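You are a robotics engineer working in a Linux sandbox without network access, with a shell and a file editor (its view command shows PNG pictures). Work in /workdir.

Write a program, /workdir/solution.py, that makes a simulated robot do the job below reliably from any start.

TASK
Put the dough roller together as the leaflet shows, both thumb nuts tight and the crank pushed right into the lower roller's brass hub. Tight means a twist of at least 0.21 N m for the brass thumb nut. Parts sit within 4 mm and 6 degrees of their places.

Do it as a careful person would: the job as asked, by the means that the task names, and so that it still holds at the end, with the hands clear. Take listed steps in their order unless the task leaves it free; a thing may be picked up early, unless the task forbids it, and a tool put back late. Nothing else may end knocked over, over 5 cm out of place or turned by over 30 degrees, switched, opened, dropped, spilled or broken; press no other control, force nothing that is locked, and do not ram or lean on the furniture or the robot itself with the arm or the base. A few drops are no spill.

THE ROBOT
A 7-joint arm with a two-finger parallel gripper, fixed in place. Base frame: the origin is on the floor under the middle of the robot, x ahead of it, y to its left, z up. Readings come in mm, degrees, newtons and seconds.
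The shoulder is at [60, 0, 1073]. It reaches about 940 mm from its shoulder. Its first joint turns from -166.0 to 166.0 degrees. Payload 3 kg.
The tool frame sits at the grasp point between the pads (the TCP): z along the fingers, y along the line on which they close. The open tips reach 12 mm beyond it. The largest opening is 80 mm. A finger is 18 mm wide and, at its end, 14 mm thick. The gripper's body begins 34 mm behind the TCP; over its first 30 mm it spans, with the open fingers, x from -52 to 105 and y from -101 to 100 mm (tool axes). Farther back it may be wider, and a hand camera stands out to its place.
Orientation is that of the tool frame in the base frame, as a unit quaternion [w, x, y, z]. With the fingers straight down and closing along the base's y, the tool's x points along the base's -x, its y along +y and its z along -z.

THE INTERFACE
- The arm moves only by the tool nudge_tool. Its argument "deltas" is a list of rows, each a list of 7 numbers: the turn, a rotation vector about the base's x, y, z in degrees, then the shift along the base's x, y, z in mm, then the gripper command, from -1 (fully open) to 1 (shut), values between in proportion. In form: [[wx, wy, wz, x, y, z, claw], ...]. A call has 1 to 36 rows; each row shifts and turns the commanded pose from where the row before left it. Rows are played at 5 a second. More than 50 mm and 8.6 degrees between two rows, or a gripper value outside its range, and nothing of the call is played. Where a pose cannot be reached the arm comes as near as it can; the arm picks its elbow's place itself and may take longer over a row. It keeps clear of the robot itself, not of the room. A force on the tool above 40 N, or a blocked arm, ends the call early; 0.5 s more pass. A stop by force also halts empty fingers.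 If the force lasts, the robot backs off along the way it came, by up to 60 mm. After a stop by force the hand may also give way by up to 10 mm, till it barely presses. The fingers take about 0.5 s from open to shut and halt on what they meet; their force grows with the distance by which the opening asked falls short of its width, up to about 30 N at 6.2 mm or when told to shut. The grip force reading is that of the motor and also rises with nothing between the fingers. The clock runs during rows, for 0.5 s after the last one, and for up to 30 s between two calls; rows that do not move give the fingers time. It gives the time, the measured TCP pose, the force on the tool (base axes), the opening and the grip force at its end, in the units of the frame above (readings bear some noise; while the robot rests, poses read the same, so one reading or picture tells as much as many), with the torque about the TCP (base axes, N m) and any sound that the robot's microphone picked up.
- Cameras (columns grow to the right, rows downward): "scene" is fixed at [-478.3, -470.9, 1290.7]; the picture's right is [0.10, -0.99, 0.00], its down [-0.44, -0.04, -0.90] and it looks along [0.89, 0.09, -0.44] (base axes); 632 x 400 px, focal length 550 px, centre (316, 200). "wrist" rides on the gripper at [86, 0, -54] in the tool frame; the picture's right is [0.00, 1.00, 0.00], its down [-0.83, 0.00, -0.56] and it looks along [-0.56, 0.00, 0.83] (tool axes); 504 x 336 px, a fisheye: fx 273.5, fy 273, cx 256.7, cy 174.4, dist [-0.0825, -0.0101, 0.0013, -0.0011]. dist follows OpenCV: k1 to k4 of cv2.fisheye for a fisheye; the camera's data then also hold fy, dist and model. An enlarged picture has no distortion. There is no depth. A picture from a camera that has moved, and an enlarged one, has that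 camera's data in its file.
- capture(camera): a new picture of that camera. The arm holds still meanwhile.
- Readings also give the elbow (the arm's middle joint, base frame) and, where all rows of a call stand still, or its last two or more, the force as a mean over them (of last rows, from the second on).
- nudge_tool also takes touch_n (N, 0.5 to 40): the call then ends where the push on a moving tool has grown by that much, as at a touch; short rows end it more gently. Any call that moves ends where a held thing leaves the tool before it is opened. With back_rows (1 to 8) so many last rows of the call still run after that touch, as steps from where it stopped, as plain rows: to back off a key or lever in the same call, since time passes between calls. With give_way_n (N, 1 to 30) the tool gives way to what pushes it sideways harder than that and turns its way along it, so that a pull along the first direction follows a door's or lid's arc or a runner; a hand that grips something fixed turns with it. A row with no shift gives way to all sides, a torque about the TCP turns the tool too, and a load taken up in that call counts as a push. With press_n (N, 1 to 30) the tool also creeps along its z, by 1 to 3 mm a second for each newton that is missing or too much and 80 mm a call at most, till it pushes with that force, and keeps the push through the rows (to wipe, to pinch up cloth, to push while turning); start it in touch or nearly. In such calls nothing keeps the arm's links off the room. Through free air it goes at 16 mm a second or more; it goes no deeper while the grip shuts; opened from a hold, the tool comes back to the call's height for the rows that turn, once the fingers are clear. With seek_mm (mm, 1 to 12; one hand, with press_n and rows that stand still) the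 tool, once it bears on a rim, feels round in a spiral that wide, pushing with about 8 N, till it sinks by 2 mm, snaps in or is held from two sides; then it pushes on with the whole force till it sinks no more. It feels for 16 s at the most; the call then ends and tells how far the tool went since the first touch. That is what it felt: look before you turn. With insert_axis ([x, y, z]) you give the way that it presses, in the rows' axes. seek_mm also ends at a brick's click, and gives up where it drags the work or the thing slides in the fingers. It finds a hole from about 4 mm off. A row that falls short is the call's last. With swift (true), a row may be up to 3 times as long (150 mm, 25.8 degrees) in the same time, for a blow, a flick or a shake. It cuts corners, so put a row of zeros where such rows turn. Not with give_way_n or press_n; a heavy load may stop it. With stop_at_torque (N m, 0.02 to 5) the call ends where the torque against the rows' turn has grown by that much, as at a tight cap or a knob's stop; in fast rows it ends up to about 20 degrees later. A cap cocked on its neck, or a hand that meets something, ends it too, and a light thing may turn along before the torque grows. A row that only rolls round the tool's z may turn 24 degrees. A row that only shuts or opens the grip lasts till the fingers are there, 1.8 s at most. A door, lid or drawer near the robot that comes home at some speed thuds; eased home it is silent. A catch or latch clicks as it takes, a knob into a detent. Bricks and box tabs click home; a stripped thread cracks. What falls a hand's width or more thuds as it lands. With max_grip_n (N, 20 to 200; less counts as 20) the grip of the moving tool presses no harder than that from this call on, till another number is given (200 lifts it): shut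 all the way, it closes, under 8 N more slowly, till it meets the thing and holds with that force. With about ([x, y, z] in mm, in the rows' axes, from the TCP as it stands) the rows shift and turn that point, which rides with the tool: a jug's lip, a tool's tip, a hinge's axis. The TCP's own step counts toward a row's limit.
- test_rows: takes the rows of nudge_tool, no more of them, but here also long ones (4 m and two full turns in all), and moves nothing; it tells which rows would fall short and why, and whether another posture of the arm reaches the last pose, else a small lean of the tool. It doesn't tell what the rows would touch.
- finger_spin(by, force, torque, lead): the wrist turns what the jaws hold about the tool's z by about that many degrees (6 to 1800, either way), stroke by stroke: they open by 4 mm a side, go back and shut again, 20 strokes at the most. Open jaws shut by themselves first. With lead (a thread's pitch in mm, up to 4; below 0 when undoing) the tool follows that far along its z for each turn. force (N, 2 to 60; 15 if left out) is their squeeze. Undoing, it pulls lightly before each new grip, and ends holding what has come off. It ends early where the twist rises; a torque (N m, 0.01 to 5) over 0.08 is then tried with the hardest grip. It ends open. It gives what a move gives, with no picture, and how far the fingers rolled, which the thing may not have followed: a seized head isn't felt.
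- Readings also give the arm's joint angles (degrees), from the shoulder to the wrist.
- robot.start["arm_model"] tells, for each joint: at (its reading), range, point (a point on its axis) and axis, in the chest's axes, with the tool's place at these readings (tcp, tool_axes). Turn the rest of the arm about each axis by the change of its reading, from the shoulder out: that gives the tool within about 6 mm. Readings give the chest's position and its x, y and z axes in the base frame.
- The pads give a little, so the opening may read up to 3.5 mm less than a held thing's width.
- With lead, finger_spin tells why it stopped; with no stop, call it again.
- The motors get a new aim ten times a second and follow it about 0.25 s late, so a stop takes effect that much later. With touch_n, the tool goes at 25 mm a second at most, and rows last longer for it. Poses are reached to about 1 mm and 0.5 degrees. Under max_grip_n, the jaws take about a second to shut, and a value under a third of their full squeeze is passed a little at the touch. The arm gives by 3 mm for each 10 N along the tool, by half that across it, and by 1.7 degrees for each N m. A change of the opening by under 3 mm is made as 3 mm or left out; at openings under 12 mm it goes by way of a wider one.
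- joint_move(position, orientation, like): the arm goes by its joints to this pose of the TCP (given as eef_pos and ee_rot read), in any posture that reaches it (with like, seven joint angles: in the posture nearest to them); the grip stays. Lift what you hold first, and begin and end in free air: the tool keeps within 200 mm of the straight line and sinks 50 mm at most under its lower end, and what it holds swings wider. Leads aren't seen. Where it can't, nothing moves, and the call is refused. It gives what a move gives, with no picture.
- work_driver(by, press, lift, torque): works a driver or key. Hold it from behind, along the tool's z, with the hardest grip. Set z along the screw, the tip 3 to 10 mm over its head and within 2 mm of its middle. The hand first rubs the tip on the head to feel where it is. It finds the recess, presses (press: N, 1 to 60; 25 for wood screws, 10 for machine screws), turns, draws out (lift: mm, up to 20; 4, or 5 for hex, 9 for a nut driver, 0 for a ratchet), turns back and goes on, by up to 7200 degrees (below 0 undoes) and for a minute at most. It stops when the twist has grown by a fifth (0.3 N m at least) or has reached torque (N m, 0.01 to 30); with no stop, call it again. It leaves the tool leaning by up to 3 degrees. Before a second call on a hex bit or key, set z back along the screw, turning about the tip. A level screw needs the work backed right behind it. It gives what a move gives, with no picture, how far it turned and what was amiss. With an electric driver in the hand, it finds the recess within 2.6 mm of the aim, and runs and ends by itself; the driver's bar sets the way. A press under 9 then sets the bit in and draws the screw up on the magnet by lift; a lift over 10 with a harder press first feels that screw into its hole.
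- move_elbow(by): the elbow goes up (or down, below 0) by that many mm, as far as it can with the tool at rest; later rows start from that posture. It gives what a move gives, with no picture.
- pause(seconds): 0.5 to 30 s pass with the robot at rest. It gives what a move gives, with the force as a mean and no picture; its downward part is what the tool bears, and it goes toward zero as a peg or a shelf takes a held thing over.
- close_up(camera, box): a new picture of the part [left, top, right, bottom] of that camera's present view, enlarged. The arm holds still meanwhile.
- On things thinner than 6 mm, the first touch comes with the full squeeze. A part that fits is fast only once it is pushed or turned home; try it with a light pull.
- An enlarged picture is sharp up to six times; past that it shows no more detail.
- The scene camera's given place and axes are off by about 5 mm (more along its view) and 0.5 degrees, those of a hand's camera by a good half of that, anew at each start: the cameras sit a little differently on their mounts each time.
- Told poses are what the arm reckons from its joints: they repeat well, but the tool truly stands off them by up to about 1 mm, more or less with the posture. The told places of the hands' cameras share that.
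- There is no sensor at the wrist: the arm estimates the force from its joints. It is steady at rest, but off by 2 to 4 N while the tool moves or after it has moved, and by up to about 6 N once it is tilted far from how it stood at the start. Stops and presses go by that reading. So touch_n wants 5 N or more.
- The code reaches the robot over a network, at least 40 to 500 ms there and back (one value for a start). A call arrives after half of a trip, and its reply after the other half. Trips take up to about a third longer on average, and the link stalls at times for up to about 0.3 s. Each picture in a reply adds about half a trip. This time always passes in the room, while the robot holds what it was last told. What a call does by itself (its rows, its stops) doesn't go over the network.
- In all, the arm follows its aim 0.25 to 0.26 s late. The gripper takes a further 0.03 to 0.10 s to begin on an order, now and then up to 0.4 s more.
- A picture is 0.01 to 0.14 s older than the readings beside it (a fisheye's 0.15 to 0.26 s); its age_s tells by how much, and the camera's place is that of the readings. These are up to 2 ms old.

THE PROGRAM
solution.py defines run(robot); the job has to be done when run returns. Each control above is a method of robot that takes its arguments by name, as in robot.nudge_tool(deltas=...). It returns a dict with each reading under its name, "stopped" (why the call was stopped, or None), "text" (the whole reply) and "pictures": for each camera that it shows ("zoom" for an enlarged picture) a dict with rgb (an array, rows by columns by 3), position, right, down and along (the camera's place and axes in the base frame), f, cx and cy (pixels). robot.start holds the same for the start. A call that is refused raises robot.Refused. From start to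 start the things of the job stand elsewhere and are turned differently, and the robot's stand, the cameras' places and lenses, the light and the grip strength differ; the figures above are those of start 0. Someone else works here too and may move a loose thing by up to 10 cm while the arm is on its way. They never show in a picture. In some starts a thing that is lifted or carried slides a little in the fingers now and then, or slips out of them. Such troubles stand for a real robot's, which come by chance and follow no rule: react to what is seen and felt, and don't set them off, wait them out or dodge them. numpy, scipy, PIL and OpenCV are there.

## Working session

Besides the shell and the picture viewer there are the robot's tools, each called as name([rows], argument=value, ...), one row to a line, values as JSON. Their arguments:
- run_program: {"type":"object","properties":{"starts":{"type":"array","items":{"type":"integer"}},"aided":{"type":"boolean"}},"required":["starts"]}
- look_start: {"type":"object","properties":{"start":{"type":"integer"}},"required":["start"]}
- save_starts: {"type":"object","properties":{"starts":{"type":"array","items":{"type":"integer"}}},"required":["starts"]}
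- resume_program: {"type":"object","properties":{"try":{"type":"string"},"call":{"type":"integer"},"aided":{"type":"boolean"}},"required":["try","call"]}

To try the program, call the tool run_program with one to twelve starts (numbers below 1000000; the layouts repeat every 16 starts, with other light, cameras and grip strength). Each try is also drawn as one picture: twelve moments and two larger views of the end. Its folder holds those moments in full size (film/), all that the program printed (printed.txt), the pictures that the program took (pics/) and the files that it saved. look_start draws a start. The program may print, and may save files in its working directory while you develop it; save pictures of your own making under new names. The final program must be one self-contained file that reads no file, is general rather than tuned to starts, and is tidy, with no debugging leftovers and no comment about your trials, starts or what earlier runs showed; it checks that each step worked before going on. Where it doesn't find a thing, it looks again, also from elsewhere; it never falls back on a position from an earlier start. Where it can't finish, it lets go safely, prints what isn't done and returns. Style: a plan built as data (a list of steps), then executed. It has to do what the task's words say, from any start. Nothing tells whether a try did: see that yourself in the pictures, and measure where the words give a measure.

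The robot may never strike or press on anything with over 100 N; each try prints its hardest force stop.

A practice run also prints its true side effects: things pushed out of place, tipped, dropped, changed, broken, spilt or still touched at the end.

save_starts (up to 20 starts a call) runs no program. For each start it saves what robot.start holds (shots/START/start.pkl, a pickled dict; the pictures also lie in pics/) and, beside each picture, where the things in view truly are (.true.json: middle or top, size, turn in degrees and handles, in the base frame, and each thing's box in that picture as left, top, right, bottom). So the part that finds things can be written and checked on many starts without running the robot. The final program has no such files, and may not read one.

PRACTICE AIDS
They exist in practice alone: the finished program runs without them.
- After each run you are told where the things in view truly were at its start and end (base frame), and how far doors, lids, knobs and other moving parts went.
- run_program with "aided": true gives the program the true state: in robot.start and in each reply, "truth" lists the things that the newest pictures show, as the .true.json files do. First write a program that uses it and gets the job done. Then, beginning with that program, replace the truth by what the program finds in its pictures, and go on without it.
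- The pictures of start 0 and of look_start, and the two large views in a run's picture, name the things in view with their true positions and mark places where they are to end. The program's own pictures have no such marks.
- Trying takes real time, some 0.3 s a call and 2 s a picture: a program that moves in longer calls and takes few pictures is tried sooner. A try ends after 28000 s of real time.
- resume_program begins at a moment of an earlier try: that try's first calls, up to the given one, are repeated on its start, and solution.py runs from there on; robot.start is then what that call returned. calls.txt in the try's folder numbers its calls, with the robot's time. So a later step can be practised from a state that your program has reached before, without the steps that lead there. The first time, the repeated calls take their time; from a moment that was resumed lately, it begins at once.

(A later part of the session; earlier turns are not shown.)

```bash
cd /workdir && cat src/20_vision.py src/30_arm.py
```

```text
# ---------------------------------------------------------------- pictures and model fitting


class View:
    """A picture with its camera. mend is the correction of the camera's told place."""

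    def __init__(self, picture, mend):
        self.rgb = np.asarray(picture["rgb"])
        self.size = np.array(self.rgb.shape[1::-1])
        self.told = shift(*picture["position"])
        left, _, right = np.linalg.svd(np.array([picture[axis] for axis in ("right", "down", "along")]).T)
        self.told[:3, :3] = left @ right
        self.mend = mend
        self.focal = np.array([picture["f"], picture.get("fy") or picture["f"]])
        self.middle = np.array([picture["cx"], picture["cy"]])
        self.dist = picture.get("dist")
        self.image = cv2.GaussianBlur(np.sqrt(self.rgb.astype(np.float32) / 255), (0, 0), 1.0)
        self.covers = []                 # (shape, pose) of the hand and what else rides with the camera
        self.tool = self.told @ inverse(MOUNT)
        self.edge_maps = {}

    @property
    def camera(self):
        return self.told @ self.mend

    @property
    def eye(self):
        return self.camera[:3, 3]

    def project(self, points, camera=None):
        local = carry(inverse(self.camera if camera is None else camera), points)
        if self.dist is None:
            return self.middle + self.focal * local[..., :2] / np.maximum(local[..., 2:], 1.0)
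        reach = np.linalg.norm(local[..., :2], axis=-1, keepdims=True) + 1e-9
        angle = np.minimum(np.arctan2(reach, local[..., 2:]), 1.4)
        bent = angle * np.polyval([*self.dist[::-1], 1], angle ** 2)
        return self.middle + self.focal * bent * local[..., :2] / reach

    def inside(self, pixels, border=6):
        return ((pixels > border) & (pixels < self.size - border)).all(-1)

    def scale(self, points):
        """Pixels per mm at these points."""
        return self.focal[0] / np.linalg.norm(points - self.eye, axis=-1)

    def silhouette(self, shape, pose, border):
        """The pixels that a shape covers, with a border of that many round it."""
        mask, share = np.zeros(self.size[::-1], np.uint8), np.arange(6)[:, None] / 6
        rims = shape.faces[:, :, None] * (1 - share) + np.roll(shape.faces, -1, 1)[:, :, None] * share
        for rim in self.project(carry(pose, rims.reshape(-1, 18, 3))).round().astype(np.int32):
            cv2.fillPoly(mask, [rim], 1)
        return cv2.dilate(mask, cv2.getStructuringElement(cv2.MORPH_ELLIPSE, (2 * border + 1,) * 2)) > 0

    def edges(self, shape, pose, others=(), most=500):
        """The shape's edge points that this picture shows, and the edges' directions, in its own axes."""
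        chosen = shape.facing(carry(inverse(pose), self.eye))
        chosen = thinned(chosen[self.inside(self.project(carry(pose, shape.points[chosen])))], 2 * most)
        for margin, group in ((-0.05, [(shape, pose)]), (1.0, self.covers), (-0.3, others)):
            for other, place in group:
                back = inverse(place)
                points = carry(back @ pose, shape.points[chosen])
                chosen = chosen[~other.hides(points, carry(back, self.eye), margin)]
        chosen = thinned(chosen, most)
        return shape.points[chosen], shape.tangents[chosen]

    def across(self, points, tangents):
        """Where edge points lie in the picture, and the unit vectors across the edges there."""
        pixels = self.project(points)
        along = unit(self.project(points + 0.05 * tangents) - pixels)
        return pixels, along[..., ::-1] * (-1, 1)

    def nearest_edges(self, pixels, normals, reach):
        """How far along each normal the likeliest edge lies, in pixels, and how clear it is (0 to 1)."""
        offsets = np.arange(-np.ceil(reach) - 1, np.ceil(reach) + 1.1, 0.5)
        profile = 0.0
        for side in (-2, 0, 2):
            at = (pixels + side * normals[:, ::-1] * (1, -1))[:, None] + offsets[:, None] * normals[:, None]
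            profile = profile + cv2.remap(self.image, at.astype(np.float32), None, cv2.INTER_LINEAR,
                                          borderMode=cv2.BORDER_REPLICATE) / 3
        change = np.linalg.norm(profile[:, 2:] - profile[:, :-2], axis=2)
        before, at, after, offsets = change[:, :-2], change[:, 1:-1], change[:, 2:], offsets[2:-2]
        merit = np.where((at > before) & (at >= after), np.sqrt(at) * np.exp(-(offsets / reach) ** 2), 0)
        best = np.arange(len(pixels)), merit.argmax(1)
        bend = np.minimum(before[best] - 2 * at[best] + after[best], -1e-9)
        found = offsets[best[1]] + np.clip(0.25 * (before[best] - after[best]) / bend, -0.5, 0.5)
        return found, np.where(merit[best] > 0, np.clip((at[best] - 0.004) / 0.015, 0, 1), 0)

    def edginess(self, pixels, normals, reach):
        """How clear an edge with each normal lies within reach of each pixel (0 to 1), for many sets of pixels."""
        if reach not in self.edge_maps:
            right, down = (cv2.Sobel(self.image, -1, dx, 1 - dx, scale=1 / 8) for dx in (1, 0))
            change = [np.linalg.norm(right * np.cos(a) + down * np.sin(a), axis=2) for a in np.arange(8) * np.pi / 8]
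            disc = cv2.getStructuringElement(cv2.MORPH_ELLIPSE, (2 * reach - 1,) * 2)
            clear = [np.tanh(np.maximum(change[k] - 1.5 * change[k - 4] - 0.002, 0) / 0.015) for k in range(8)]
            self.edge_maps[reach] = np.array([cv2.GaussianBlur(cv2.dilate(one.astype(np.float32), disc), (0, 0),
                                                               0.5 * reach) for one in clear])
        way = np.rint(np.arctan2(normals[:, 1], normals[:, 0]) * 8 / np.pi).astype(int) % 8
        columns, rows = (np.clip(pixels[:, k] + 0.5, 0, self.size[k] - 1).astype(np.int32) for k in (0, 1))
        return self.edge_maps[reach].take((way * self.size[1] + rows) * self.size[0] + columns)


@dataclass
class Fit:
    pose: np.ndarray
    support: float                       # the share of the model's edge points that lie on an edge of the picture
    count: int                           # how many edge points were in view


def fit(shape, pose, views, slack, reaches=(3, 2, 1.2, 0.7, 0.5), others=(), pivot=None, mend_slack=None):
    """Moves the pose till the shape's edges lie on those of the pictures.

    slack is the expected error of the pose along and about the pivot's axes (by default its own).
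    With mend_slack the cameras' common correction is fitted too.
    """
    pivot = pose if pivot is None else pivot
    slack = np.r_[slack, np.zeros(6) if mend_slack is None else mend_slack]
    free = np.flatnonzero(slack)
    state, rest, mend = np.zeros(12), inverse(pivot) @ pose, views[0].mend.copy()

    def placed(values):
        return pivot @ nudged(values[:6]) @ rest

    def misses(values):
        here, mended = placed(values), mend @ nudged(values[6:])
        return np.concatenate([((view.project(carry(here, points), view.told @ mended) - seen) * normals).sum(1)
                               for view, points, seen, normals in matches])

    support, count = 0.0, 0
    for reach in reaches:
        matches, weights, grains = [], [], []
        here = placed(state)
        for view in views:
            points, tangents = view.edges(shape, here, others)
            if len(points) > 5:
                pixels, normals = view.across(carry(here, points), tangents @ here[:3, :3].T)
                scale = view.scale(carry(here, points))
                found, clear = view.nearest_edges(pixels, normals, max(2.0, reach * np.median(scale)))
                matches.append((view, points, pixels + found[:, None] * normals, normals / scale[:, None]))
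                weights.append(clear)
                grains.append(1 / scale)
        if not matches:
            return Fit(pose, 0.0, 0)
        weights, grains, miss = np.concatenate(weights), np.concatenate(grains), misses(state)
        slopes = np.array([(misses(state + 0.01 * np.eye(12)[k]) - miss) / 0.01 for k in free]).T
        change, left = np.zeros(len(free)), miss
        width = np.maximum(0.35 * reach, 0.6 * grains)
        for _ in range(8):
            pull = weights / (1 + (left / width) ** 2) / width ** 2 / 12
            change = -np.linalg.solve(slopes.T @ (slopes * pull[:, None]) + np.diag(slack[free] ** -2.0),
                                      slopes.T @ (pull * miss) + state[free] / slack[free] ** 2)
            left = miss + slopes @ change
        state[free] += change
        if mend_slack is not None:
            views[0].mend[:] = mend @ nudged(state[6:])
        support, count = np.mean(weights * (abs(left) < np.maximum(0.4, grains))), len(left)
    return Fit(placed(state), support, count)


def lattice(spans, step):
    """All points of a grid round zero that reaches as far as the spans."""
    axes = [step * np.arange(-(span // step), span // step + 1) for span in spans]
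    return np.array(np.meshgrid(*axes)).reshape(len(axes), -1).T


def locate(shape, pose, views, spans, others=(), pivot=None, step=1.0, tries=3):
    """Finds a shape that may be off its pose by the spans, along and about the pivot's axes.

    The default pivot is the shape's middle with the base's axes. The likeliest poses of a grid are fitted.
    """
    pivot = shift(*carry(pose, shape.middle)) if pivot is None else pivot
    spans, rest = np.array(spans, float), inverse(pivot) @ pose
    offsets = lattice(spans[:3], step) @ pivot[:3, :3].T
    guesses = []
    for angles in lattice(spans[3:], np.degrees(2 * step / shape.radius)):
        turned = pivot @ turn(angles) @ rest
        scores = []
        for view in views:
            points, tangents = view.edges(shape, turned, others, most=150)
            if len(points) > 5:
                points = carry(turned, points)
                pixels, normals = view.across(points, tangents @ turned[:3, :3].T)
                slopes = (view.project(points + np.eye(3)[:, None]) - pixels).transpose(0, 2, 1).reshape(3, -1)
                shifted = (offsets @ slopes).reshape(len(offsets), 2, -1) + pixels.T
                reach = max(1, round(0.6 * step * view.scale(pivot[:3, 3])))
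                scores.append(view.edginess(shifted, normals, reach))
        if scores:
            scores = np.hstack(scores).mean(1)
            guesses += [(scores[k], shift(*offsets[k]) @ turned) for k in np.argsort(-scores)[:12]]
    starts = []
    for _, guess in sorted(guesses, key=lambda one: -one[0]):
        corners = carry(guess, shape.corners)
        if len(starts) < tries and all(abs(corners - carry(one, shape.corners)).max() > 2.5 * step for one in starts):
            starts.append(guess)
    reaches = [reach for reach in (6, 4, 2.5, 1.6, 1.0, 0.7, 0.5, 0.5) if reach < 2 * step]
    fits = [fit(shape, start, views, np.minimum(spans / 2, 5), reaches, others, pivot) for start in starts]
    return max(fits, key=lambda one: one.support, default=Fit(pose, 0.0, 0))

# ---------------------------------------------------------------- the arm and its camera

OPEN = 80.0
ARM_RADIUS, REACH = 52.0, 980.0


def lean(tool):
    """The angle between the fingers and straight down."""
    return np.degrees(np.arctan2(np.hypot(*tool[:2, 2]), -tool[2, 2]))


def attitude(tool):
    """Splits a tool's orientation into its yaw and its tilt (a level rotation vector)."""
    tilt = lean(tool) * unit(np.cross(-Z, tool[:3, 2]))
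    return heading(-(turn(-tilt) @ tool)[:3, 0]), tilt


class Arm:
    def __init__(self, robot):
        self.robot = robot
        self.claw = -1.0
        self.mend = np.eye(4)
        self.lens = View(robot.start["pictures"]["wrist"], self.mend)
        self.note(robot.start)
        model = robot.start["arm_model"]
        self.home, self.home_pose, self.limits = np.array(model["at"]), self.pose, np.array(model["range"])
        self.pivots = np.array(model["point"]) + robot.start["chest position"]
        self.axes = unit(np.array(model["axis"]))
        self.shoulder = self.pivots[0]

    def note(self, reply, meant=None):
        """Takes in a reply. aim follows the commanded pose, drawn a little towards the measured one."""
        self.reply = reply
        w, x, y, z = reply["ee_rot"]
        self.pose = shift(*reply["eef_pos"])
        self.pose[:3, :3] = Rotation.from_quat([x, y, z, w]).as_matrix()
        self.gap = reply["finger_gap"]
        self.swivel = abs(reply["joint angles"][2])      # how far the elbow has drifted aside
        self.aim = self.pose
        if meant is not None and not reply["stopped"]:
            angle, offset = step_between(meant, self.pose)
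            if np.linalg.norm(offset) < 1.5 and np.linalg.norm(angle) < 0.7:
                self.aim = stepped(meant, 0.25 * angle, 0.25 * offset)
        return reply

    def rows(self, start, goals, mm=45.0, degrees=8.0):
        rows = []
        for goal in goals:
            angle, offset = step_between(start, goal)
            count = int(max(1, np.ceil(np.linalg.norm(offset) / mm), np.ceil(np.linalg.norm(angle) / degrees)))
            rows += [[*map(float, np.r_[angle, offset] / count), self.claw]] * count
            start = goal
        return rows

    def play(self, rows, **options):
        """Plays rows in as many calls as it takes; tells why they were stopped, if they were."""
        for first in range(0, len(rows), 36):
            part, meant = rows[first:first + 36], self.aim
            for row in part:
                meant = stepped(meant, row[:3], row[3:6])
            if self.note(self.robot.nudge_tool(deltas=part, **options), meant)["stopped"]:
                break
        return self.reply["stopped"]

    def still(self, count=1):
        return [[0.0] * 6 + [self.claw]] * count

    def go(self, *goals, mm=45.0, degrees=8.0, **options):
        return self.play(self.rows(self.aim, goals, mm, degrees), **options)

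    def settle(self, goal, mm=0.3, axes=(X, Y), tries=4):
        """In free air: goes to the goal, then shifts on till the measured place is right along these axes."""
        self.go(goal)
        if apart(self.pose, goal)[1] > 0.6:
            self.go(goal)
        for _ in range(tries):
            miss = np.array(axes) @ (goal[:3, 3] - self.pose[:3, 3])
            if not mm < np.linalg.norm(miss) < 3:
                break
            self.go(shift(*(0.8 * miss @ np.array(axes))) @ self.aim)

    def open_to(self, width, **options):
        self.claw = float(np.clip(1 - 2 * width / OPEN, -1, 1))
        self.play(self.still(2), **options)

    def polar(self, pose):
        """Radius, bearing and height of the TCP, the yaw that the wrist can take there, and the tilt."""
        offset = pose[:3, 3] - self.shoulder
        bearing = heading(offset)
        yaw, tilt = attitude(pose)
        return np.array([np.hypot(*offset[:2]), bearing, pose[2, 3], wrapped(yaw - bearing, 45), *tilt[:2]])

    def arc(self, start, goal):
        """Poses that lead round the shoulder from start to goal, turning the wrist the way that it can."""
        a, b = self.polar(start), self.polar(goal)
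        length = np.linalg.norm((b - a)[:3] * (1, np.radians(max(a[0], b[0])), 1))
        angle = abs(b[1] + b[3] - a[1] - a[3]) + np.linalg.norm(b[4:] - a[4:])
        poses = []
        for radius, bearing, z, yaw, *tilt in np.linspace(a, b, int(max(length / 44, angle / 7.9)) + 2)[1:]:
            x, y, _ = self.shoulder + carry(turn(bearing * Z), radius * X)
            poses.append(shift(x, y, z) @ turn([*tilt, 0]) @ downward(bearing + yaw))
        return poses

    def links(self, angles):
        """The joints' points and axes, and the tool's pose, at these joint angles."""
        moved, pivots, axes = np.eye(4), [], []
        for pivot, axis, change in zip(self.pivots, self.axes, angles - self.home):
            pivots.append(carry(moved, pivot))
            axes.append(moved[:3, :3] @ axis)
            joint = turn(change * axis)
            joint[:3, 3] = pivot - joint[:3, :3] @ pivot
            moved = moved @ joint
        return np.array(pivots), np.array(axes), moved @ self.home_pose

    def solve(self, goal):
        """The joint angles, with the elbow up, that come nearest to a pose."""
        _, bearing, _, yaw, _, _ = self.polar(goal)
        angles, ease = np.array([bearing, 20, 0, 125, 0, 40, -yaw]), np.array([1, 1, 0.3, 1, 0.6, 1, 1])
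        for _ in range(12):
            pivots, axes, pose = self.links(angles)
            angle, offset = step_between(pose, goal)
            miss = np.r_[offset / 8, angle]
            if np.linalg.norm(miss) < 0.1:
                break
            slopes = np.hstack([np.radians(np.cross(axes, pose[:3, 3] - pivots)) / 8, axes]).T * ease
            change = ease * (slopes.T @ np.linalg.solve(slopes @ slopes.T + 1e-3 * np.eye(6), miss))
            angles = angles + change * min(1, 25 / abs(change).max())
        return angles

    def posture(self, goal):
        """The degrees that the joints have to spare at a pose (below zero if it is out of reach),
        and the middles of balls that hold the wrist and the forearm."""
        angles = self.solve(goal)
        pivots, axes, pose = self.links(angles)
        spare = min((angles - self.limits[:, 0]).min(), (self.limits[:, 1] - angles).min(), angles[3] - 40,
                    100 - abs(angles[4]), max(angles[5], 8))
        middles = [pivots[5] + along * (pivots[3] - pivots[5]) + aside * axes[5]
                   for along in (0, 0.15, 0.3, 0.5) for aside in (-80, -40, 0, 40, 80)]
        return spare if np.less(apart(pose, goal), (2.4, 0.3)).all() else -1.0, np.array(middles)

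    def centre_elbow(self):
        """In free air: takes up the posture with the elbow up at the present pose."""
        self.note(self.robot.joint_move(position=self.reply["eef_pos"], orientation=self.reply["ee_rot"],
                                        like=self.solve(self.pose).tolist()))

    def look(self, points=None, border=5.0):
        """A wrist picture: the whole view, or an enlarged one that holds these points and a border round them."""
        if points is None:
            picture = self.robot.capture(camera="wrist")["pictures"]["wrist"]
        else:
            points = np.vstack([points + border * way for way in (X, -X, Y, -Y, Z, -Z)])
            pixels = self.lens.project(points, self.pose @ MOUNT @ self.mend)
            low = np.clip(pixels.min(0) - 4, 0, self.lens.size - 24)
            high = np.clip(pixels.max(0) + 4, low + 24, self.lens.size)
            reply = self.robot.close_up(camera="wrist", box=[int(v) for v in (*low, *high)])
            picture = reply["pictures"]["zoom"]
        view = View(picture, self.mend)
        view.covers = [(fingers_shape(round(self.gap)), view.tool)]
        return view


def aimed(target, yaw, pitch, distance):
    """The tool pose whose camera looks straight at the target from that far."""
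    camera = downward(yaw, pitch) @ MOUNT
    camera[:3, 3] = target - distance * camera[:3, 2]
    return camera @ inverse(MOUNT)
```

```bash
cd /workdir && cat src/35_survey.py src/60_plan.py src/80_run.py
```

```text
# ---------------------------------------------------------------- finding things by their colours

TABLE, WOOD, GREEN, PALE, BRASS, BLACK, RED, TAKEN = range(8)
# log(red / green), log(green / blue) and log(brightness) as against the table's, then their spreads
TINTS = np.array([(0, 0, 0, 0.07, 0.05, 0.4), (-0.19, 0.28, 0.15, 0.08, 0.09, 0.4), (-0.82, 0.04, -0.2, 0.16, 0.1, 0.4),
                  (-0.37, -0.04, 0.35, 0.08, 0.06, 0.28), (-0.12, 0.85, -0.1, 0.15, 0.22, 0.5),
                  (-0.38, -0.11, -0.48, 0.09, 0.05, 0.22), (0.42, 0, 0, 0.12, 0.07, 0.4)], np.float32)
TABLE_TINT = (0.45, 0.15)
SMALL = 35.0                             # the colours of a thing with a smaller radius don't tell how it is turned


def colours_of(rgb):
    """For each pixel, how likely each of the colours is."""
    red, green, blue = np.log(cv2.GaussianBlur(rgb.astype(np.float32), (0, 0), 0.8) + 6).transpose(2, 0, 1)
    tints = np.dstack([red - green, green - blue, (red + green + blue) / 3])
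    table = np.array([*TABLE_TINT, 4.6])
    for window in (0.14, 0.1, 0.07, 0.05):
        chosen = tints[(abs(tints[..., :2] - table[:2]) < window).all(2)]
        table = np.median(chosen, axis=0) if len(chosen) > 1500 else table
    misfit = ((((tints - table)[:, :, None] - TINTS[:, :3]) / TINTS[:, 3:]) ** 2).sum(3)
    odds = (1 + misfit / 6) ** -5
    odds = np.dstack([odds, np.full(red.shape, 1e-3)])
    return (odds / odds.sum(2, keepdims=True)).astype(np.float32)


def places_within(corners, step, margin=0.0):
    """The points of a level grid that lie inside a convex outline."""
    places = lattice(np.ptp(corners, axis=0) / 2, step) + (corners.min(0) + corners.max(0)) / 2
    sides = ConvexHull(corners).equations
    return places[(places @ sides[:, :2].T + sides[:, 2]).max(1) < -margin]


class Survey:
    """Wide pictures of the table, in which one thing after another is found and then blanked out."""

    def __init__(self, views, table, shoulder):
        self.views, self.table = views, table
        self.colours = [colours_of(view.rgb) for view in views]
        for view, colours in zip(views, self.colours):
            rows, columns = np.indices(colours.shape[:2])
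            colours[np.hypot(columns - view.middle[0], rows - view.middle[1]) > 0.93 * view.focal[0]] = 0
            colours[view.silhouette(*view.covers[0], 8) | (rows > 0.88 * len(rows))] = 0
            colours[[0, -1]] = colours[:, [0, -1]] = 0
        cells = lattice((1000, 1000), 10) + shoulder[:2]
        mask = self.share(self.at_height(cells)[:, None], [TABLE]).reshape(201, 201) > 0.6
        _, labels, sizes, _ = cv2.connectedComponentsWithStats(cv2.erode(mask.astype(np.uint8), None))
        top = cells[labels.ravel() == 1 + sizes[1:, -1].argmax()] if mask.sum() > 400 else cells
        self.ground, self.shoulder = top[ConvexHull(top).vertices], shoulder

    def at_height(self, places):
        return np.insert(places, 2, self.table, axis=-1)

    def share(self, points, colours):
        """For each set of points, the share that the pictures show in one of these colours. Near views count more."""
        found, seen = 0.0, 0.0
        for view, shown in zip(self.views, self.colours):
            columns, rows = np.moveaxis(np.clip(view.project(points) + 0.5, 0, view.size - 1).astype(int), -1, 0)
            mean = shown[rows, columns].mean(1) * view.scale(points.mean(1))[:, None] ** 3
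            found, seen = found + mean[:, colours].sum(1), seen + mean.sum(1)
        return found / (seen + 0.03)

    def blank(self, thing):
        """Takes a found thing out of the pictures."""
        own = [colour for colour, _ in thing.kind.looks]
        others = ~np.isin(range(8), own) & (TABLE not in own)
        for view, shown in zip(self.views, self.colours):
            covered = view.silhouette(thing.shape, thing.pose, 2)
            kept = shown * others
            # Another colour only counts as something else in front of the thing where it fills a patch.
            patch = cv2.morphologyEx(kept.sum(2), cv2.MORPH_OPEN, np.ones((7, 7))) > 0.6
            gone = covered & ~patch
            shown[gone] = 0.3 * shown[gone].sum(1, keepdims=True) * np.eye(8)[TAKEN]

    def guesses(self, kind, rest):
        """Up to three poses on the table at which a kind's colours match, as (score, pose), the best first."""
        colours, shape = [colour for colour, _ in kind.looks], kind.shape
        middle = carry(rest, kind.looks[0][1]).mean(0)
        rest, step = shift(*(-middle * (1, 1, 0))) @ rest, np.clip(shape.radius / 12, 4, 10)
        main = carry(rest, kind.looks[0][1])
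        footprint, ways = carry(rest, shape.corners) * (1, 1, 0), ring(2, (0, 0), 1, 0, 8)
        rim = footprint[(footprint @ ways.T).argmax(0)] + 8 * ways
        rim = np.vstack([rim, (rim + np.roll(rim, 1, 0)) / 2])
        places = self.at_height(places_within(self.ground, step, shape.radius / 3 - 10))
        places = places[np.linalg.norm(places - self.shoulder, axis=1) < REACH + shape.radius]
        showing = places[self.share(places[:, None] + middle[2] * Z, colours[:1]) > 0.25]
        hollow = np.linalg.norm(main[:, :2], axis=1).min()
        places = places[KDTree(showing).query(places, distance_upper_bound=hollow + 1)[0] < np.inf]
        yaws = np.arange(0, 360, np.degrees(2 * step / shape.radius)) if shape.radius > SMALL else (0, 45)
        rows = [np.zeros((0, 5))]
        for yaw in yaws if len(places) else ():
            turned = turn(yaw * Z)
            rough = self.share(places[:, None] + carry(turned, thinned(main, 6)), colours[:1])
            chosen = places[np.argsort(-rough)[:400]]
            if TABLE in colours:
                rough *= self.share(places[:, None] + carry(turned @ rest, kind.looks[-1][1][::3]), [TABLE])
                chosen = places[np.argsort(-rough)[:100]]
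            inside = [self.share(chosen[:, None] + carry(turned @ rest, points), [colour])
                      for colour, points in kind.looks]
            outside = self.share(chosen[:, None] + carry(turned, rim), colours[:1]) * (TABLE not in colours)
            scores = np.prod(inside, axis=0) ** (1 / len(inside)) * (1 - 0.8 * outside)
            rows.append(np.c_[scores, np.full(len(chosen), yaw), chosen][scores > 0.35])
        rows, found = np.vstack(rows), []
        while len(rows) and len(found) < 3:
            score, yaw, *place = rows[rows[:, 0].argmax()]
            found.append((score, shift(*place) @ turn(yaw * Z) @ rest))
            rows = rows[np.linalg.norm(rows[:, 2:] - place, axis=1) > 15 + shape.radius / 4]
        return found



# ---------------------------------------------------------------- the plan


@dataclass
class Step:
    text: str
    action: str                          # the method of Job that does it
    part: str = None
    seat: np.ndarray = None              # the part's place in the frame's axes
    hover: float = 0.0                   # the distance from the seat at which the part is still free
    drop: float = 0.0                    # the distance from the seat at which it may be let go
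    spans: tuple = (2, 2, 8, 3, 3, 3)    # how far from the seat it is looked for, along and about the seat's axes
    way: tuple = (0, 0, 1)               # from the seat to where the part comes from
    beyond: float = 2.5                  # how far past the seat the hand feels for the stop


LOWER_AXLE, UPPER_AXLE, NUT_SEAT, SOCKET_DEPTH = 89.3, 136.3, 166.5, 25.8
ROLLER_SPANS, NUT_SPANS = (4, 2, 8, 0, 4, 2), (2, 2, 8, 3, 3, 0)
PLAN = [
    Step("find the frame and the leaflet", "find_frame"),
    Step("measure the frame", "measure_frame"),
    Step("find the parts", "find_parts"),
    Step("choose the crank's side", "choose_side"),
    Step("flour pan onto the base", "put_in", "flour pan", shift(z=22), 142, 7),
    Step("first lower bearing block", "put_in", "bearing block", shift(SLOT_X, 0, 50.5), 112, 48),
    Step("second lower bearing block", "put_in", "bearing block", shift(-SLOT_X, 0, 50.5), 112, 48),
    Step("drive roller", "put_in", "drive roller", shift(z=LOWER_AXLE), 100, 4, ROLLER_SPANS),
    Step("turn its socket within the hand's reach", "turn_socket"),
    Step("first upper bearing block", "put_in", "bearing block", shift(SLOT_X, 0, 97.5), 65, 6),
    Step("second upper bearing block", "put_in", "bearing block", shift(-SLOT_X, 0, 97.5), 65, 6),
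    Step("plain roller", "put_in", "plain roller", shift(z=UPPER_AXLE), 53, 3, ROLLER_SPANS),
    Step("first pressure pad", "put_in", "pressure pad", shift(SLOT_X, 0, 144.5), 19, 9),
    Step("second pressure pad", "put_in", "pressure pad", shift(-SLOT_X, 0, 144.5), 19, 9),
    Step("bridge plate", "put_in", "bridge plate", shift(z=160.5), 28, 3),
    Step("first thumb nut", "put_in", "thumb nut", shift(*STUDS[0], NUT_SEAT + 7.3), 15, 2, NUT_SPANS),
    Step("second thumb nut", "put_in", "thumb nut", shift(*STUDS[1], NUT_SEAT + 7.3), 15, 2, NUT_SPANS),
    Step("run both thumb nuts down", "run_down"),
    Step("tighten both thumb nuts", "tighten"),
    Step("measure the frame again", "measure_frame"),
    Step("crank into the brass hub", "put_crank", "crank", shift(HUB_END - SOCKET_DEPTH, 0, LOWER_AXLE),
         SOCKET_DEPTH + 7, 0, (8, 1, 1, 180, 1, 1), way=(1, 0, 0), beyond=8),
]


def run(robot):
    job = Job(robot)
    for number, step in enumerate(PLAN):
        if not job.carry_out(step):
            job.withdraw()
            print("Not done:", "; ".join(later.text for later in PLAN[number:]))
            return
    job.withdraw()
    print("The dough roller is put together.")
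```

```bash
cd /workdir && cat src/40_world.py
```

```text
# ---------------------------------------------------------------- the things and the room between them

SAME = np.eye(4)
HALF_TURNS = (SAME, turn(180 * Z))
PITCHES = (0, 4, -4, 8, -8, 12, -12, 16, -16, 24, 32, 42)


@dataclass
class Grasp:
    cost: float
    pose: np.ndarray                     # of the tool, in the part's axes
    width: float                         # the jaws' gap when they hold


def grasps(width, places, yaws, best=0, rolls=(0,), cost=0):
    """Grasps from above, each with a cost that grows with its lean from the best pitch."""
    return [Grasp(cost + (abs(pitch - best) + abs(wrapped(roll, 0, 180))) / 8,
                  shift(*place) @ turn(roll * X) @ downward(yaw, pitch), width)
            for place in places for yaw in yaws for pitch in PITCHES for roll in rolls]


def tilts(width, half, height, yaws):
    """Slanting grasps that turn a toppled part up by a quarter turn; the last quarter costs least.

    half is half the part's length across the jaws.
    """
    low = 21.0                           # a slanting hand needs its TCP this far over the table
    ways = ((5, 55, 1, low), (5, -35, -1, low), (8, 145, 1, height - low), (8, -125, -1, height - low))
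    return [Grasp(cost, turn(yaw * Z) @ shift(side * (low - half), 0, z) @ downward(0, pitch), width)
            for yaw in yaws for cost, pitch, side, z in ways]


def pinches(shape, rest):
    """Shallow grasps that only serve to move a small part, lying in this rest, out of a tight place."""
    points, found = carry(rest, shape.wire), []
    top = (*carry(rest, shape.middle)[:2], points[:, 2].max() + TIP - 9)
    for yaw, pitch, aside in box(range(0, 360, 90), (0, 25, -25), (0, 8, -8)):
        tool = shift(*top) @ downward(yaw) @ shift(aside) @ turn(pitch * Y)
        x, y, z = carry(inverse(tool), points).T
        y = y[(abs(x) < 6) & (z < TIP - 2)]
        if len(y):
            tool = tool @ shift(y=(y.min() + y.max()) / 2)
            found.append(Grasp(12 + abs(pitch) / 12 + abs(aside) / 4, inverse(rest) @ tool, np.ptp(y)))
    return found


def dots(xs, ys, zs, counts):
    """A grid of points between these limits."""
    return box(*(np.linspace(*ends, count) for ends, count in zip((xs, ys, zs), counts)))


def level(half_x, half_y, z, counts):
    return dots((-half_x, half_x), (-half_y, half_y), (z, z), (*counts, 1))


@dataclass(eq=False)
class Kind:
    name: str
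    shape: Shape
    looks: list                          # (colour, points in the shape's axes that show it)
    count: int = 1
    grasps: list = ()
    twins: tuple = HALF_TURNS            # the turns that make no difference to its seat
    play: tuple = (10, 1.5, 8, 1, 16, 1)  # how far it may have slid in the jaws, in the tool's axes
    rests: tuple = (SAME,)               # how it can lie on the table, the right way up first
    lying: tuple = ()                    # for each rest, the edges that show clearly, where these are not all
    extras: list = ()                    # further grasps, to stand it up or move it

    @property
    def small(self):
        return self.shape.radius < SMALL

    @cached_property
    def ways_aside(self):
        """All grasps by which it can be moved to another place on the table."""
        rests = [rest @ spin for rest in self.rests for spin in HALF_TURNS[:1 + (abs(rest[2, 2]) < 0.5)]]
        more = [grasp for rest in rests if self.small for grasp in pinches(self.shape, rest)]
        return sorted([*self.grasps, *self.extras, *more], key=lambda grasp: grasp.cost)

    @property
    def spins(self):
        """The twins that turn it about its own z."""
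        return [twin for twin in self.twins if twin[2, 2] > 0.999]

    def seen(self, pose):
        """The shape to look for when it lies loose at this pose."""
        return min(zip(self.rests, self.lying), key=lambda pair: abs(pair[0][2, 2] - pose[2, 2]), default=(0, self.shape))[1]


ROLLS = (0, 10, -10, 20, -20, 30, -30)
ALONG, ACROSS, ROUND = (0, 180), (90, -90), range(0, 360, 30)
FIXTURES = ("frame", "leaflet")
CRADLE_LIFT = 5.2                        # the cradle holds the rollers this far off the table
ON_SIDE = (shift(z=12.5) @ turn(90 * Y), shift(z=15.9) @ turn(90 * X))
HANDLE_GRASPS = grasps(15.0, box((52,), (CRANK_THROW,), (5, 7)), ALONG)
BOARD = np.outer((10, 45), (0, 0.55, 1))[:, None]
BARREL_LOOKS = (PALE, level(64, 9, 6, (7, 2)))
KINDS = {kind.name: kind for kind in (
    Kind("frame", FRAME,
         [(WOOD, level(104, 67, 22, (6, 4))), (GREEN, dots((-85, 85), (-24, 24), (45, 145), (2, 2, 4)))]),
    Kind("leaflet", LEAFLET,
         [(PALE, np.vstack(level(180, 0, 0, (9, 1)) + BOARD)), (PALE, np.vstack(level(200, 0, 0, (2, 1)) + BOARD)),
          (TABLE, level(200, 0, 0, (7, 1)) - 12 * Y), (TABLE, level(225, 12, 0, (2, 3)))], twins=(SAME,)),
    Kind("bridge plate", PLATE, [(GREEN, level(90, 29, 6, (7, 3)))], grasps=grasps(13.8, [(0, 0, 21)], ALONG)),
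    Kind("cradle", CRADLE, [(WOOD, box((-88, -80, 80, 88), (-60, -52, -16, 0, 16, 52, 60), (24,)))]),
    Kind("drive roller", DRIVE, [BARREL_LOOKS, (BRASS, level(8, 4, 0, (3, 2)) + 112 * X)],
         grasps=grasps(44.4, [(0, 0, 3)], ALONG, 16, ROLLS) + grasps(44.4, [(26, 0, 3)], ALONG, 4, ROLLS, cost=2),
         twins=tuple(turn(roll * X) for roll in ROLLS), rests=(shift(z=BARREL),), lying=(DRIVE_ENDS,)),
    Kind("flour pan", PAN, [(PALE, level(70, 51, 12, (6, 4)))],
         grasps=grasps(2.5, box((0,), (-53.7, 53.7), (19,)), ALONG)
         + grasps(2.5, box((-25, 25), (-53.7, 53.7), (19,)), ALONG, cost=1.5)
         + grasps(2.5, box((-72.7, 72.7), (0,), (19,)), ACROSS, cost=2), play=(8, 0.4, 5, 0.6, 8, 0.6),
         extras=grasps(2.5, box((-55, 55), (-53.7, 53.7), (19,)), ALONG, cost=5)
         + grasps(2.5, box((-72.7, 72.7), (-35, 35), (19,)), ACROSS, cost=5)),
    Kind("plain roller", PLAIN, [BARREL_LOOKS, (PALE, box((-94, -82, 82, 94), (0,), (2,)))],
         grasps=grasps(44.4, [(0, 0, 3)], ALONG, 8, ROLLS),
         twins=tuple(turn(roll * X) @ half for roll in ROLLS for half in HALF_TURNS),
         rests=(shift(z=BARREL),), lying=(PLAIN_ENDS,)),
    Kind("crank", CRANK,
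         [(RED, level(18, 3, 0, (5, 2)) + (58, CRANK_THROW, 0)),
          (PALE, np.vstack([box((5, 14, 23), (0,), (0,)), box((32,), (0, 12, 24, 36), (0,))]))],
         grasps=HANDLE_GRASPS + grasps(15.0, box((52,), (CRANK_THROW,), (-5, -7)), ALONG, rolls=(180,))
         + grasps(4.2, [(32.1, 27, 6)], ACROSS, cost=2) + grasps(4.2, [(32.1, 27, -6)], ACROSS, rolls=(180,), cost=2),
         twins=tuple(turn(roll * X) for roll in range(0, 360, 90)), play=(8, 1.5, 6, 14, 10, 1),
         rests=(shift(z=8), shift(z=8) @ turn(180 * X))),
    Kind("bearing block", BLOCK, [(PALE, dots((-8, 8), (-9, 9), (6, 40), (2, 2, 4)))], count=4,
         grasps=grasps(24.8, [(0, 0, 42)], ACROSS) + grasps(23.7, [(0, 0, 47)], ALONG, cost=2),
         rests=(SAME, *ON_SIDE, shift(z=46.4) @ turn(180 * Y)),
         extras=tilts(24.8, 15.9, 46.4, ACROSS) + tilts(31.5, 12.5, 46.4, ALONG)),
    Kind("pressure pad", PAD, [(BLACK, dots((-8, 8), (-9, 9), (4, 13), (3, 3, 2)))], count=2,
         grasps=grasps(24.2, [(0, 0, 21)], ACROSS) + grasps(31.5, box((-9, 9), (0,), (16,)), ALONG, cost=2),
         rests=(SAME, *ON_SIDE), extras=tilts(24.2, 15.9, 15.7, ACROSS) + tilts(31.5, 12.5, 15.7, ALONG)),
    Kind("thumb nut", NUT, [(BRASS, ring(2, (0, 0), 9, 14, 10))], count=2, grasps=grasps(28.8, [(0, 0, 16)], ROUND),
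         twins=tuple(turn(yaw * Z) for yaw in ROUND), play=(8, 1.5, 6, 1, 16, 0),
         rests=(SAME, shift(z=14.3) @ turn(90 * Y), shift(z=16.8) @ turn(180 * Y)),
         lying=(NUT, NUT_SIDE, NUT_UNDER), extras=tilts(28.8, 14.3, 16.8, ROUND)),
)}


@dataclass(eq=False)
class Thing:
    kind: Kind
    pose: np.ndarray
    doubt: float = 3.0                   # how far off its pose may be
    seat: np.ndarray = None              # its place in the frame's axes, once it sits there
    stray: bool = False                  # it lies on the frame, but not in a seat
    inspected: bool = False              # its pose was found in close views from several sides

    @property
    def shape(self):
        return self.kind.shape

    @property
    def middle(self):
        return carry(self.pose, self.shape.middle)


class Trouble(Exception):
    """Something did not go as planned; the step has to be tried again."""


MOST_LEAN = 57.0
VAGUE = 6.0                              # the doubt of a part whose edges don't fit well
TABLE_DEPTH = 333.0                      # roughly how far the table lies under the shoulder; the frame tells it exactly


@dataclass
class World:
    """What stands where, and the ways that the hand can take between it."""

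    arm: Arm
    table: float                         # its height
    things: list
    ground: np.ndarray = None            # the table's outline

    CRUISE = 58.0                        # the hand travels above the height of the loose parts
    MARGIN = 12.0                        # and keeps this far from all else

    def all(self, name):
        return [thing for thing in self.things if thing.kind.name == name]

    def loose(self, name):
        """The parts of that name to be fitted next: one that lies on the frame comes first, a vague one last."""
        things = [thing for thing in self.all(name) if thing.seat is None]
        return [one for one in things if one.stray] or [one for one in things if one.doubt < VAGUE] or things

    @property
    def frame(self):
        return self.all("frame")[0]

    @property
    def built(self):
        return [thing for thing in self.things if thing.seat is not None]

    def move_frame(self, pose):
        self.frame.pose = pose
        for thing in self.built:
            thing.pose = pose @ thing.seat

    def near(self, place, but=None, reach=200):
        """(shape, pose) of the things that may hide something at this place."""
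        return [(thing.shape, thing.pose) for thing in self.things
                if thing is not but and np.linalg.norm(thing.middle - place) < thing.shape.radius + reach]

    def clashes(self, thing):
        """Whether a thing would reach deep into another one."""
        return any(other.shape.gap_to(thing.shape, inverse(other.pose) @ thing.pose) < -7
                   for other in self.things if other is not thing)

    def room(self, bodies, things=None, floor=0.0):
        """The least room between these (shape, pose) and the things or the table."""
        least = FAR
        for shape, pose in bodies:
            corners = carry(pose, shape.corners)
            low, high = corners.min(0), corners.max(0)
            least = min(least, low[2] - self.table - floor)
            for thing in self.things if things is None else things:
                other = carry(thing.pose, thing.shape.corners)
                if np.maximum(other.min(0) - high, low - other.max(0)).max() - thing.doubt < least:
                    least = min(least, thing.shape.gap_to(shape, inverse(thing.pose) @ pose) - thing.doubt)
        return least

    def hand_room(self, tool, gap, things=None, floor=0.0):
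        return self.room([(HAND, tool), (fingers_shape(round(gap)), tool)], things, floor)

    def spare(self, tool):
        """The degrees that the joints have to spare at a pose; below zero where the arm can't be."""
        spare, middles = self.arm.posture(tool)
        rooms = [thing.shape.distance(carry(inverse(thing.pose), middles)).min() - thing.doubt - ARM_RADIUS
                 for thing in self.things if thing.shape.radius > 100]
        return min([spare] + rooms)

    def leg(self, pose, height, pull):
        """Poses that lead up from a pose to a height, eased towards a handier posture where a joint's range ends."""
        poses, inward = [pose], unit((self.arm.shoulder - pose[:3, 3]) * (1, 1, 0))
        while poses[-1][2, 3] < height - 0.1:
            pose = shift(z=min(35, height - pose[2, 3])) @ pose
            for _ in range(8):
                if self.arm.posture(pose)[0] > 2:
                    break
                radius, _, _, yaw, _, _ = self.arm.polar(pose)
                pose = stepped(pose, -3 * int((yaw - 45) / 130) * Z, 10 * np.sign(radius - 500) * inward)
            poses.append(pose)
        return poses + [shift(*(part * inward)) @ pose for part in range(40, pull + 1, 40)]

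    def riding_room(self, tool, load, floor=0.0):
        """The room round the hand and its load, which is (shape, pose in the hand) or None."""
        riders = [(HAND, SAME), (fingers_shape(round(self.arm.gap)), SAME)] + ([load] if load else [])
        return self.room([(shape, tool @ pose) for shape, pose in riders], floor=floor)

    def clear(self, poses, load, margin, floor=0.0):
        between = (stepped(one, *(share * part for part in step_between(one, other)))
                   for one, other in zip(poses, poses[1:]) for share in (1 / 3, 2 / 3))
        return all(self.riding_room(pose, load, floor) > margin for pose in chain(poses, between)) \
            and all(self.spare(pose) > 0 for pose in poses)

    def low_way(self, goal, load):
        """As much of the way to a goal as a load can be carried just over the loose parts."""
        start = self.arm.aim
        bottom = min(carry(start @ load[1], load[0].corners)[:, 2].min(), start[2, 3] - TIP)
        way = [shift(z=self.table + self.CRUISE + 8 - bottom) @ start]
        if not -10 < way[0][2, 3] - start[2, 3] < 40:
            return []
        for pose in self.arm.arc(way[0], shift(z=way[0][2, 3] - goal[2, 3]) @ goal):
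            if not self.clear([way[-1], pose], load, self.MARGIN) or self.room([(HAND, pose)], [self.frame]) < 20:
                break
            way.append(pose)
        return way if len(way) > 1 else []

    def route(self, goal, load):
        """The lowest clear way to a goal: up, round the shoulder and down; None if there is none."""
        start = self.arm.aim
        ends = min(self.riding_room(start, load), self.riding_room(goal, load), 4.0) - 2.0
        if max(apart(start, goal)) < 15 and ends > 0:
            return [goal]
        lowest = max(start[2, 3], goal[2, 3])
        ways = [(rise + 1.5 * pull, rise, pull) for rise in range(0, 330, 22) for pull in (0, 40, 80, 160)]
        for _, rise, pull in sorted(ways):
            if lowest + rise < self.table + 420 or rise == 0:
                up, down = self.leg(start, lowest + rise, pull), self.leg(goal, lowest + rise, pull)
                across = self.arm.arc(up[-1], down[-1])
                if self.clear(up[-1:] + across, load, self.MARGIN, self.CRUISE - self.MARGIN) \
                        and self.clear(up[1:], load, ends) and self.clear(down[1:], load, ends):
                    return up[1:] + up[-1:] + across + down[::-1]
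        return None

    def viewpoint(self, points, yaw, pitch, distance, but=None, swing=180):
        """The clear tool pose, near to a wished one, from which the camera sees these points best."""
        middle, best, limit = (points.min(0) + points.max(0)) / 2, None, np.inf
        others = self.near(middle, but)
        wishes = lattice((swing, 40, 20), 20) * (1, 0.6, 2) + (0, 0, 40)
        costs = abs(wishes) @ (1 / 120, 1 / 40, 1 / 80)
        for k in np.argsort(costs):
            tool = aimed(middle, *(wishes[k] + (yaw, pitch, distance)))
            if costs[k] < limit and self.hand_room(tool, self.arm.gap, floor=self.CRUISE - 20) > self.MARGIN + 3:
                hidden = np.zeros(len(points), bool)
                for other, place in others:
                    hidden |= other.hides(carry(inverse(place), points), (inverse(place) @ tool @ MOUNT)[:3, 3], -0.3)
                if costs[k] + 4 * hidden.mean() < limit and self.spare(tool) > 4:
                    best, limit = tool, costs[k] + 4 * hidden.mean()
        if best is None:
            raise Trouble("no place to look from")
        return best

    def above(self, tool):
        """Where the hand stops for a look on its way down to a grasp."""
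        return shift(z=max(48, self.table + self.CRUISE + TIP + 10 - tool[2, 3])) @ tool

    def taking(self, thing, grasp, without=None):
        """(cost, opening) of a grasp on a thing where it lies, or None if the hand doesn't get there."""
        tool = thing.pose @ grasp.pose
        others = [other for other in self.things if other not in (thing, without)]
        if lean(tool) > MOST_LEAN:
            return None
        for cost, slack in ((0, 16), (1, 10)):
            opening = grasp.width + slack
            room = self.hand_room(tool, opening, others, -FAR)
            if room > 1 + cost and self.hand_room(tool, opening, [replace(thing, doubt=1.0)]) > 0.9:
                spare = min(self.spare(tool), self.spare(self.above(tool)))
                return (cost + max(0, 6 - room) / 2 + max(0, 15 - spare) / 5, opening) if spare > 2 else None
        return None

    def placing(self, step, grasp, limit=np.inf, twins=None):
        """(cost, seat in the frame's axes, the distance from it at which the hand has to let go), or None."""
        kind, frame, best, opening = KINDS[step.part], self.frame, None, grasp.width + 7
        fitted = [frame] + self.built
        around = [thing for thing in self.things if thing not in fitted and thing.kind is not kind]
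        way = frame.pose[:3, :3] @ step.way
        shorts = np.arange(0, step.drop + 0.1, 1.0)
        tools = [(frame.pose @ step.seat @ twin @ grasp.pose, twin) for twin in twins or kind.twins]
        costs = [abs(tool[2, 1]) * 6 + abs(self.arm.polar(tool)[3] - 45) / 200 for tool, _ in tools]

        def free(tool):
            return self.room([(HAND, tool)], fitted) > 1 and self.hand_room(tool, opening, fitted) > 0

        for k in np.argsort(costs):
            tool, twin = tools[k]
            if costs[k] > limit or lean(tool) > 50:
                continue
            first = bisect_left(shorts, True, key=lambda distance: free(shift(*(distance * way)) @ tool))
            if first < len(shorts):
                ends = [shift(*(distance * way)) @ tool for distance in (shorts[first], step.hover)]
                room = min(self.hand_room(end, opening, around) for end in ends)
                room = min(room, self.room([(kind.shape, ends[1] @ inverse(grasp.pose))], around))
                room = min([room] + [self.hand_room(shift(z=z) @ ends[1], opening, fitted) - 2 for z in (0, 30, 60)])
                spare = min(self.spare(end) for end in ends)
                cost = costs[k] + shorts[first] / 2 + max(0, 6 - room) / 2 + max(0, 15 - spare) / 5
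                if room > 0 and spare > 2 and cost < limit:
                    best, limit = (cost, step.seat @ twin, shorts[first]), cost
        return best

    def crank_fits(self, roll):
        """Whether the hand can put the crank into a socket that is turned by this angle, once all else is built."""
        things = [thing for thing in self.things if not thing.kind.grasps]
        things += [Thing(KINDS[step.part], self.frame.pose @ step.seat, 0.3, step.seat) for step in PLAN[:-1] if step.part]
        steps = (replace(PLAN[-1], seat=PLAN[-1].seat @ turn((roll + more) * X)) for more in (-3, 3))
        return all(any(replace(self, things=things).placing(step, grasp) for grasp in HANDLE_GRASPS) for step in steps)

    def choose(self, step):
        """The best (thing, grasp, opening) that leads straight to a step's seat, or None."""
        best, limit = None, np.inf
        for grasp in sorted(KINDS[step.part].grasps, key=lambda one: one.cost):
            takings = [(self.taking(thing, grasp), thing) for thing in self.loose(step.part) if grasp.cost < limit]
            takings = [(grasp.cost + taking[0], taking[1], thing) for taking, thing in takings if taking]
            if takings:
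                cost, opening, thing = min(takings, key=lambda one: one[0])
                placing = self.placing(step, grasp, limit - cost)
                if placing:
                    best, limit = (thing, grasp, opening), cost + placing[0]
        return best

    def spot(self, part, grasp):
        """A free pose on the table at which a part can be put down from this grasp and taken anew, or None."""
        kind, others = part.kind, [thing for thing in self.things if thing is not part]
        places = np.insert(places_within(self.ground, 35, kind.shape.radius + 40), 2, self.table, axis=1)
        free = np.array([thing.shape.distance(carry(inverse(thing.pose), places + 10 * Z)) for thing in others])
        tall = np.array([thing.kind.name == "leaflet" for thing in others])
        radii = np.linalg.norm((places - self.arm.shoulder)[:, :2], axis=1)
        merit = np.minimum((free - 100 * tall[:, None]).min(0), 125) - abs(radii - 520) / 6 \
            - np.linalg.norm(places - self.frame.middle, axis=1) / 20
        fitting = (free.min(0) > 0.75 * kind.shape.radius + 15) & (radii < 800)
        places = places[fitting][np.argsort(-merit[fitting])[:16]]
        for rest in kind.rests:
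            onward = kind.grasps[:1] if rest is kind.rests[0] else [one for one in kind.extras if one.cost < grasp.cost]
            rest = min((rest @ spin for spin in kind.spins), key=lambda one: lean(one @ grasp.pose))
            if abs((rest @ grasp.pose)[2, 1]) > 0.3 or lean(rest @ grasp.pose) > MOST_LEAN:
                continue
            for limit, place in product((0.5, np.inf), places):
                things = [Thing(kind, shift(*place) @ turn(yaw * Z) @ rest) for yaw in ROUND]
                for thing in sorted(things, key=lambda one: abs(self.arm.polar(one.pose @ grasp.pose)[3] - 45)):
                    roomy = self.room([(kind.shape, thing.pose)], others, -FAR) > 20
                    takings = (self.taking(thing, one, part) for one in (grasp, *onward))
                    easy = (taking is not None and taking[0] < limit for taking in takings)
                    if roomy and next(easy) and (not onward or any(easy)):
                        return thing.pose
        return None

    def choose_aside(self, step):
        """(thing, grasp, opening) for moving a step's part to where it can be taken, or else what is in its way."""
        parts = self.loose(step.part)
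        hindrances = (other for other in self.things for part in parts
                      if other.seat is None and other.kind.grasps and other is not part
                      and np.linalg.norm(other.middle - part.middle) < 200
                      and any(self.taking(part, grasp, other) for grasp in part.kind.ways_aside))
        for things in (parts, hindrances):
            for thing in things:
                takings = [(self.taking(thing, grasp), grasp) for grasp in thing.kind.ways_aside]
                takings = [(grasp.cost + taking[0], grasp, taking[1]) for taking, grasp in takings if taking]
                for _, grasp, opening in sorted(takings, key=lambda one: one[0])[:6]:
                    if self.spot(thing, grasp) is not None:
                        return thing, grasp, opening
        return None
```

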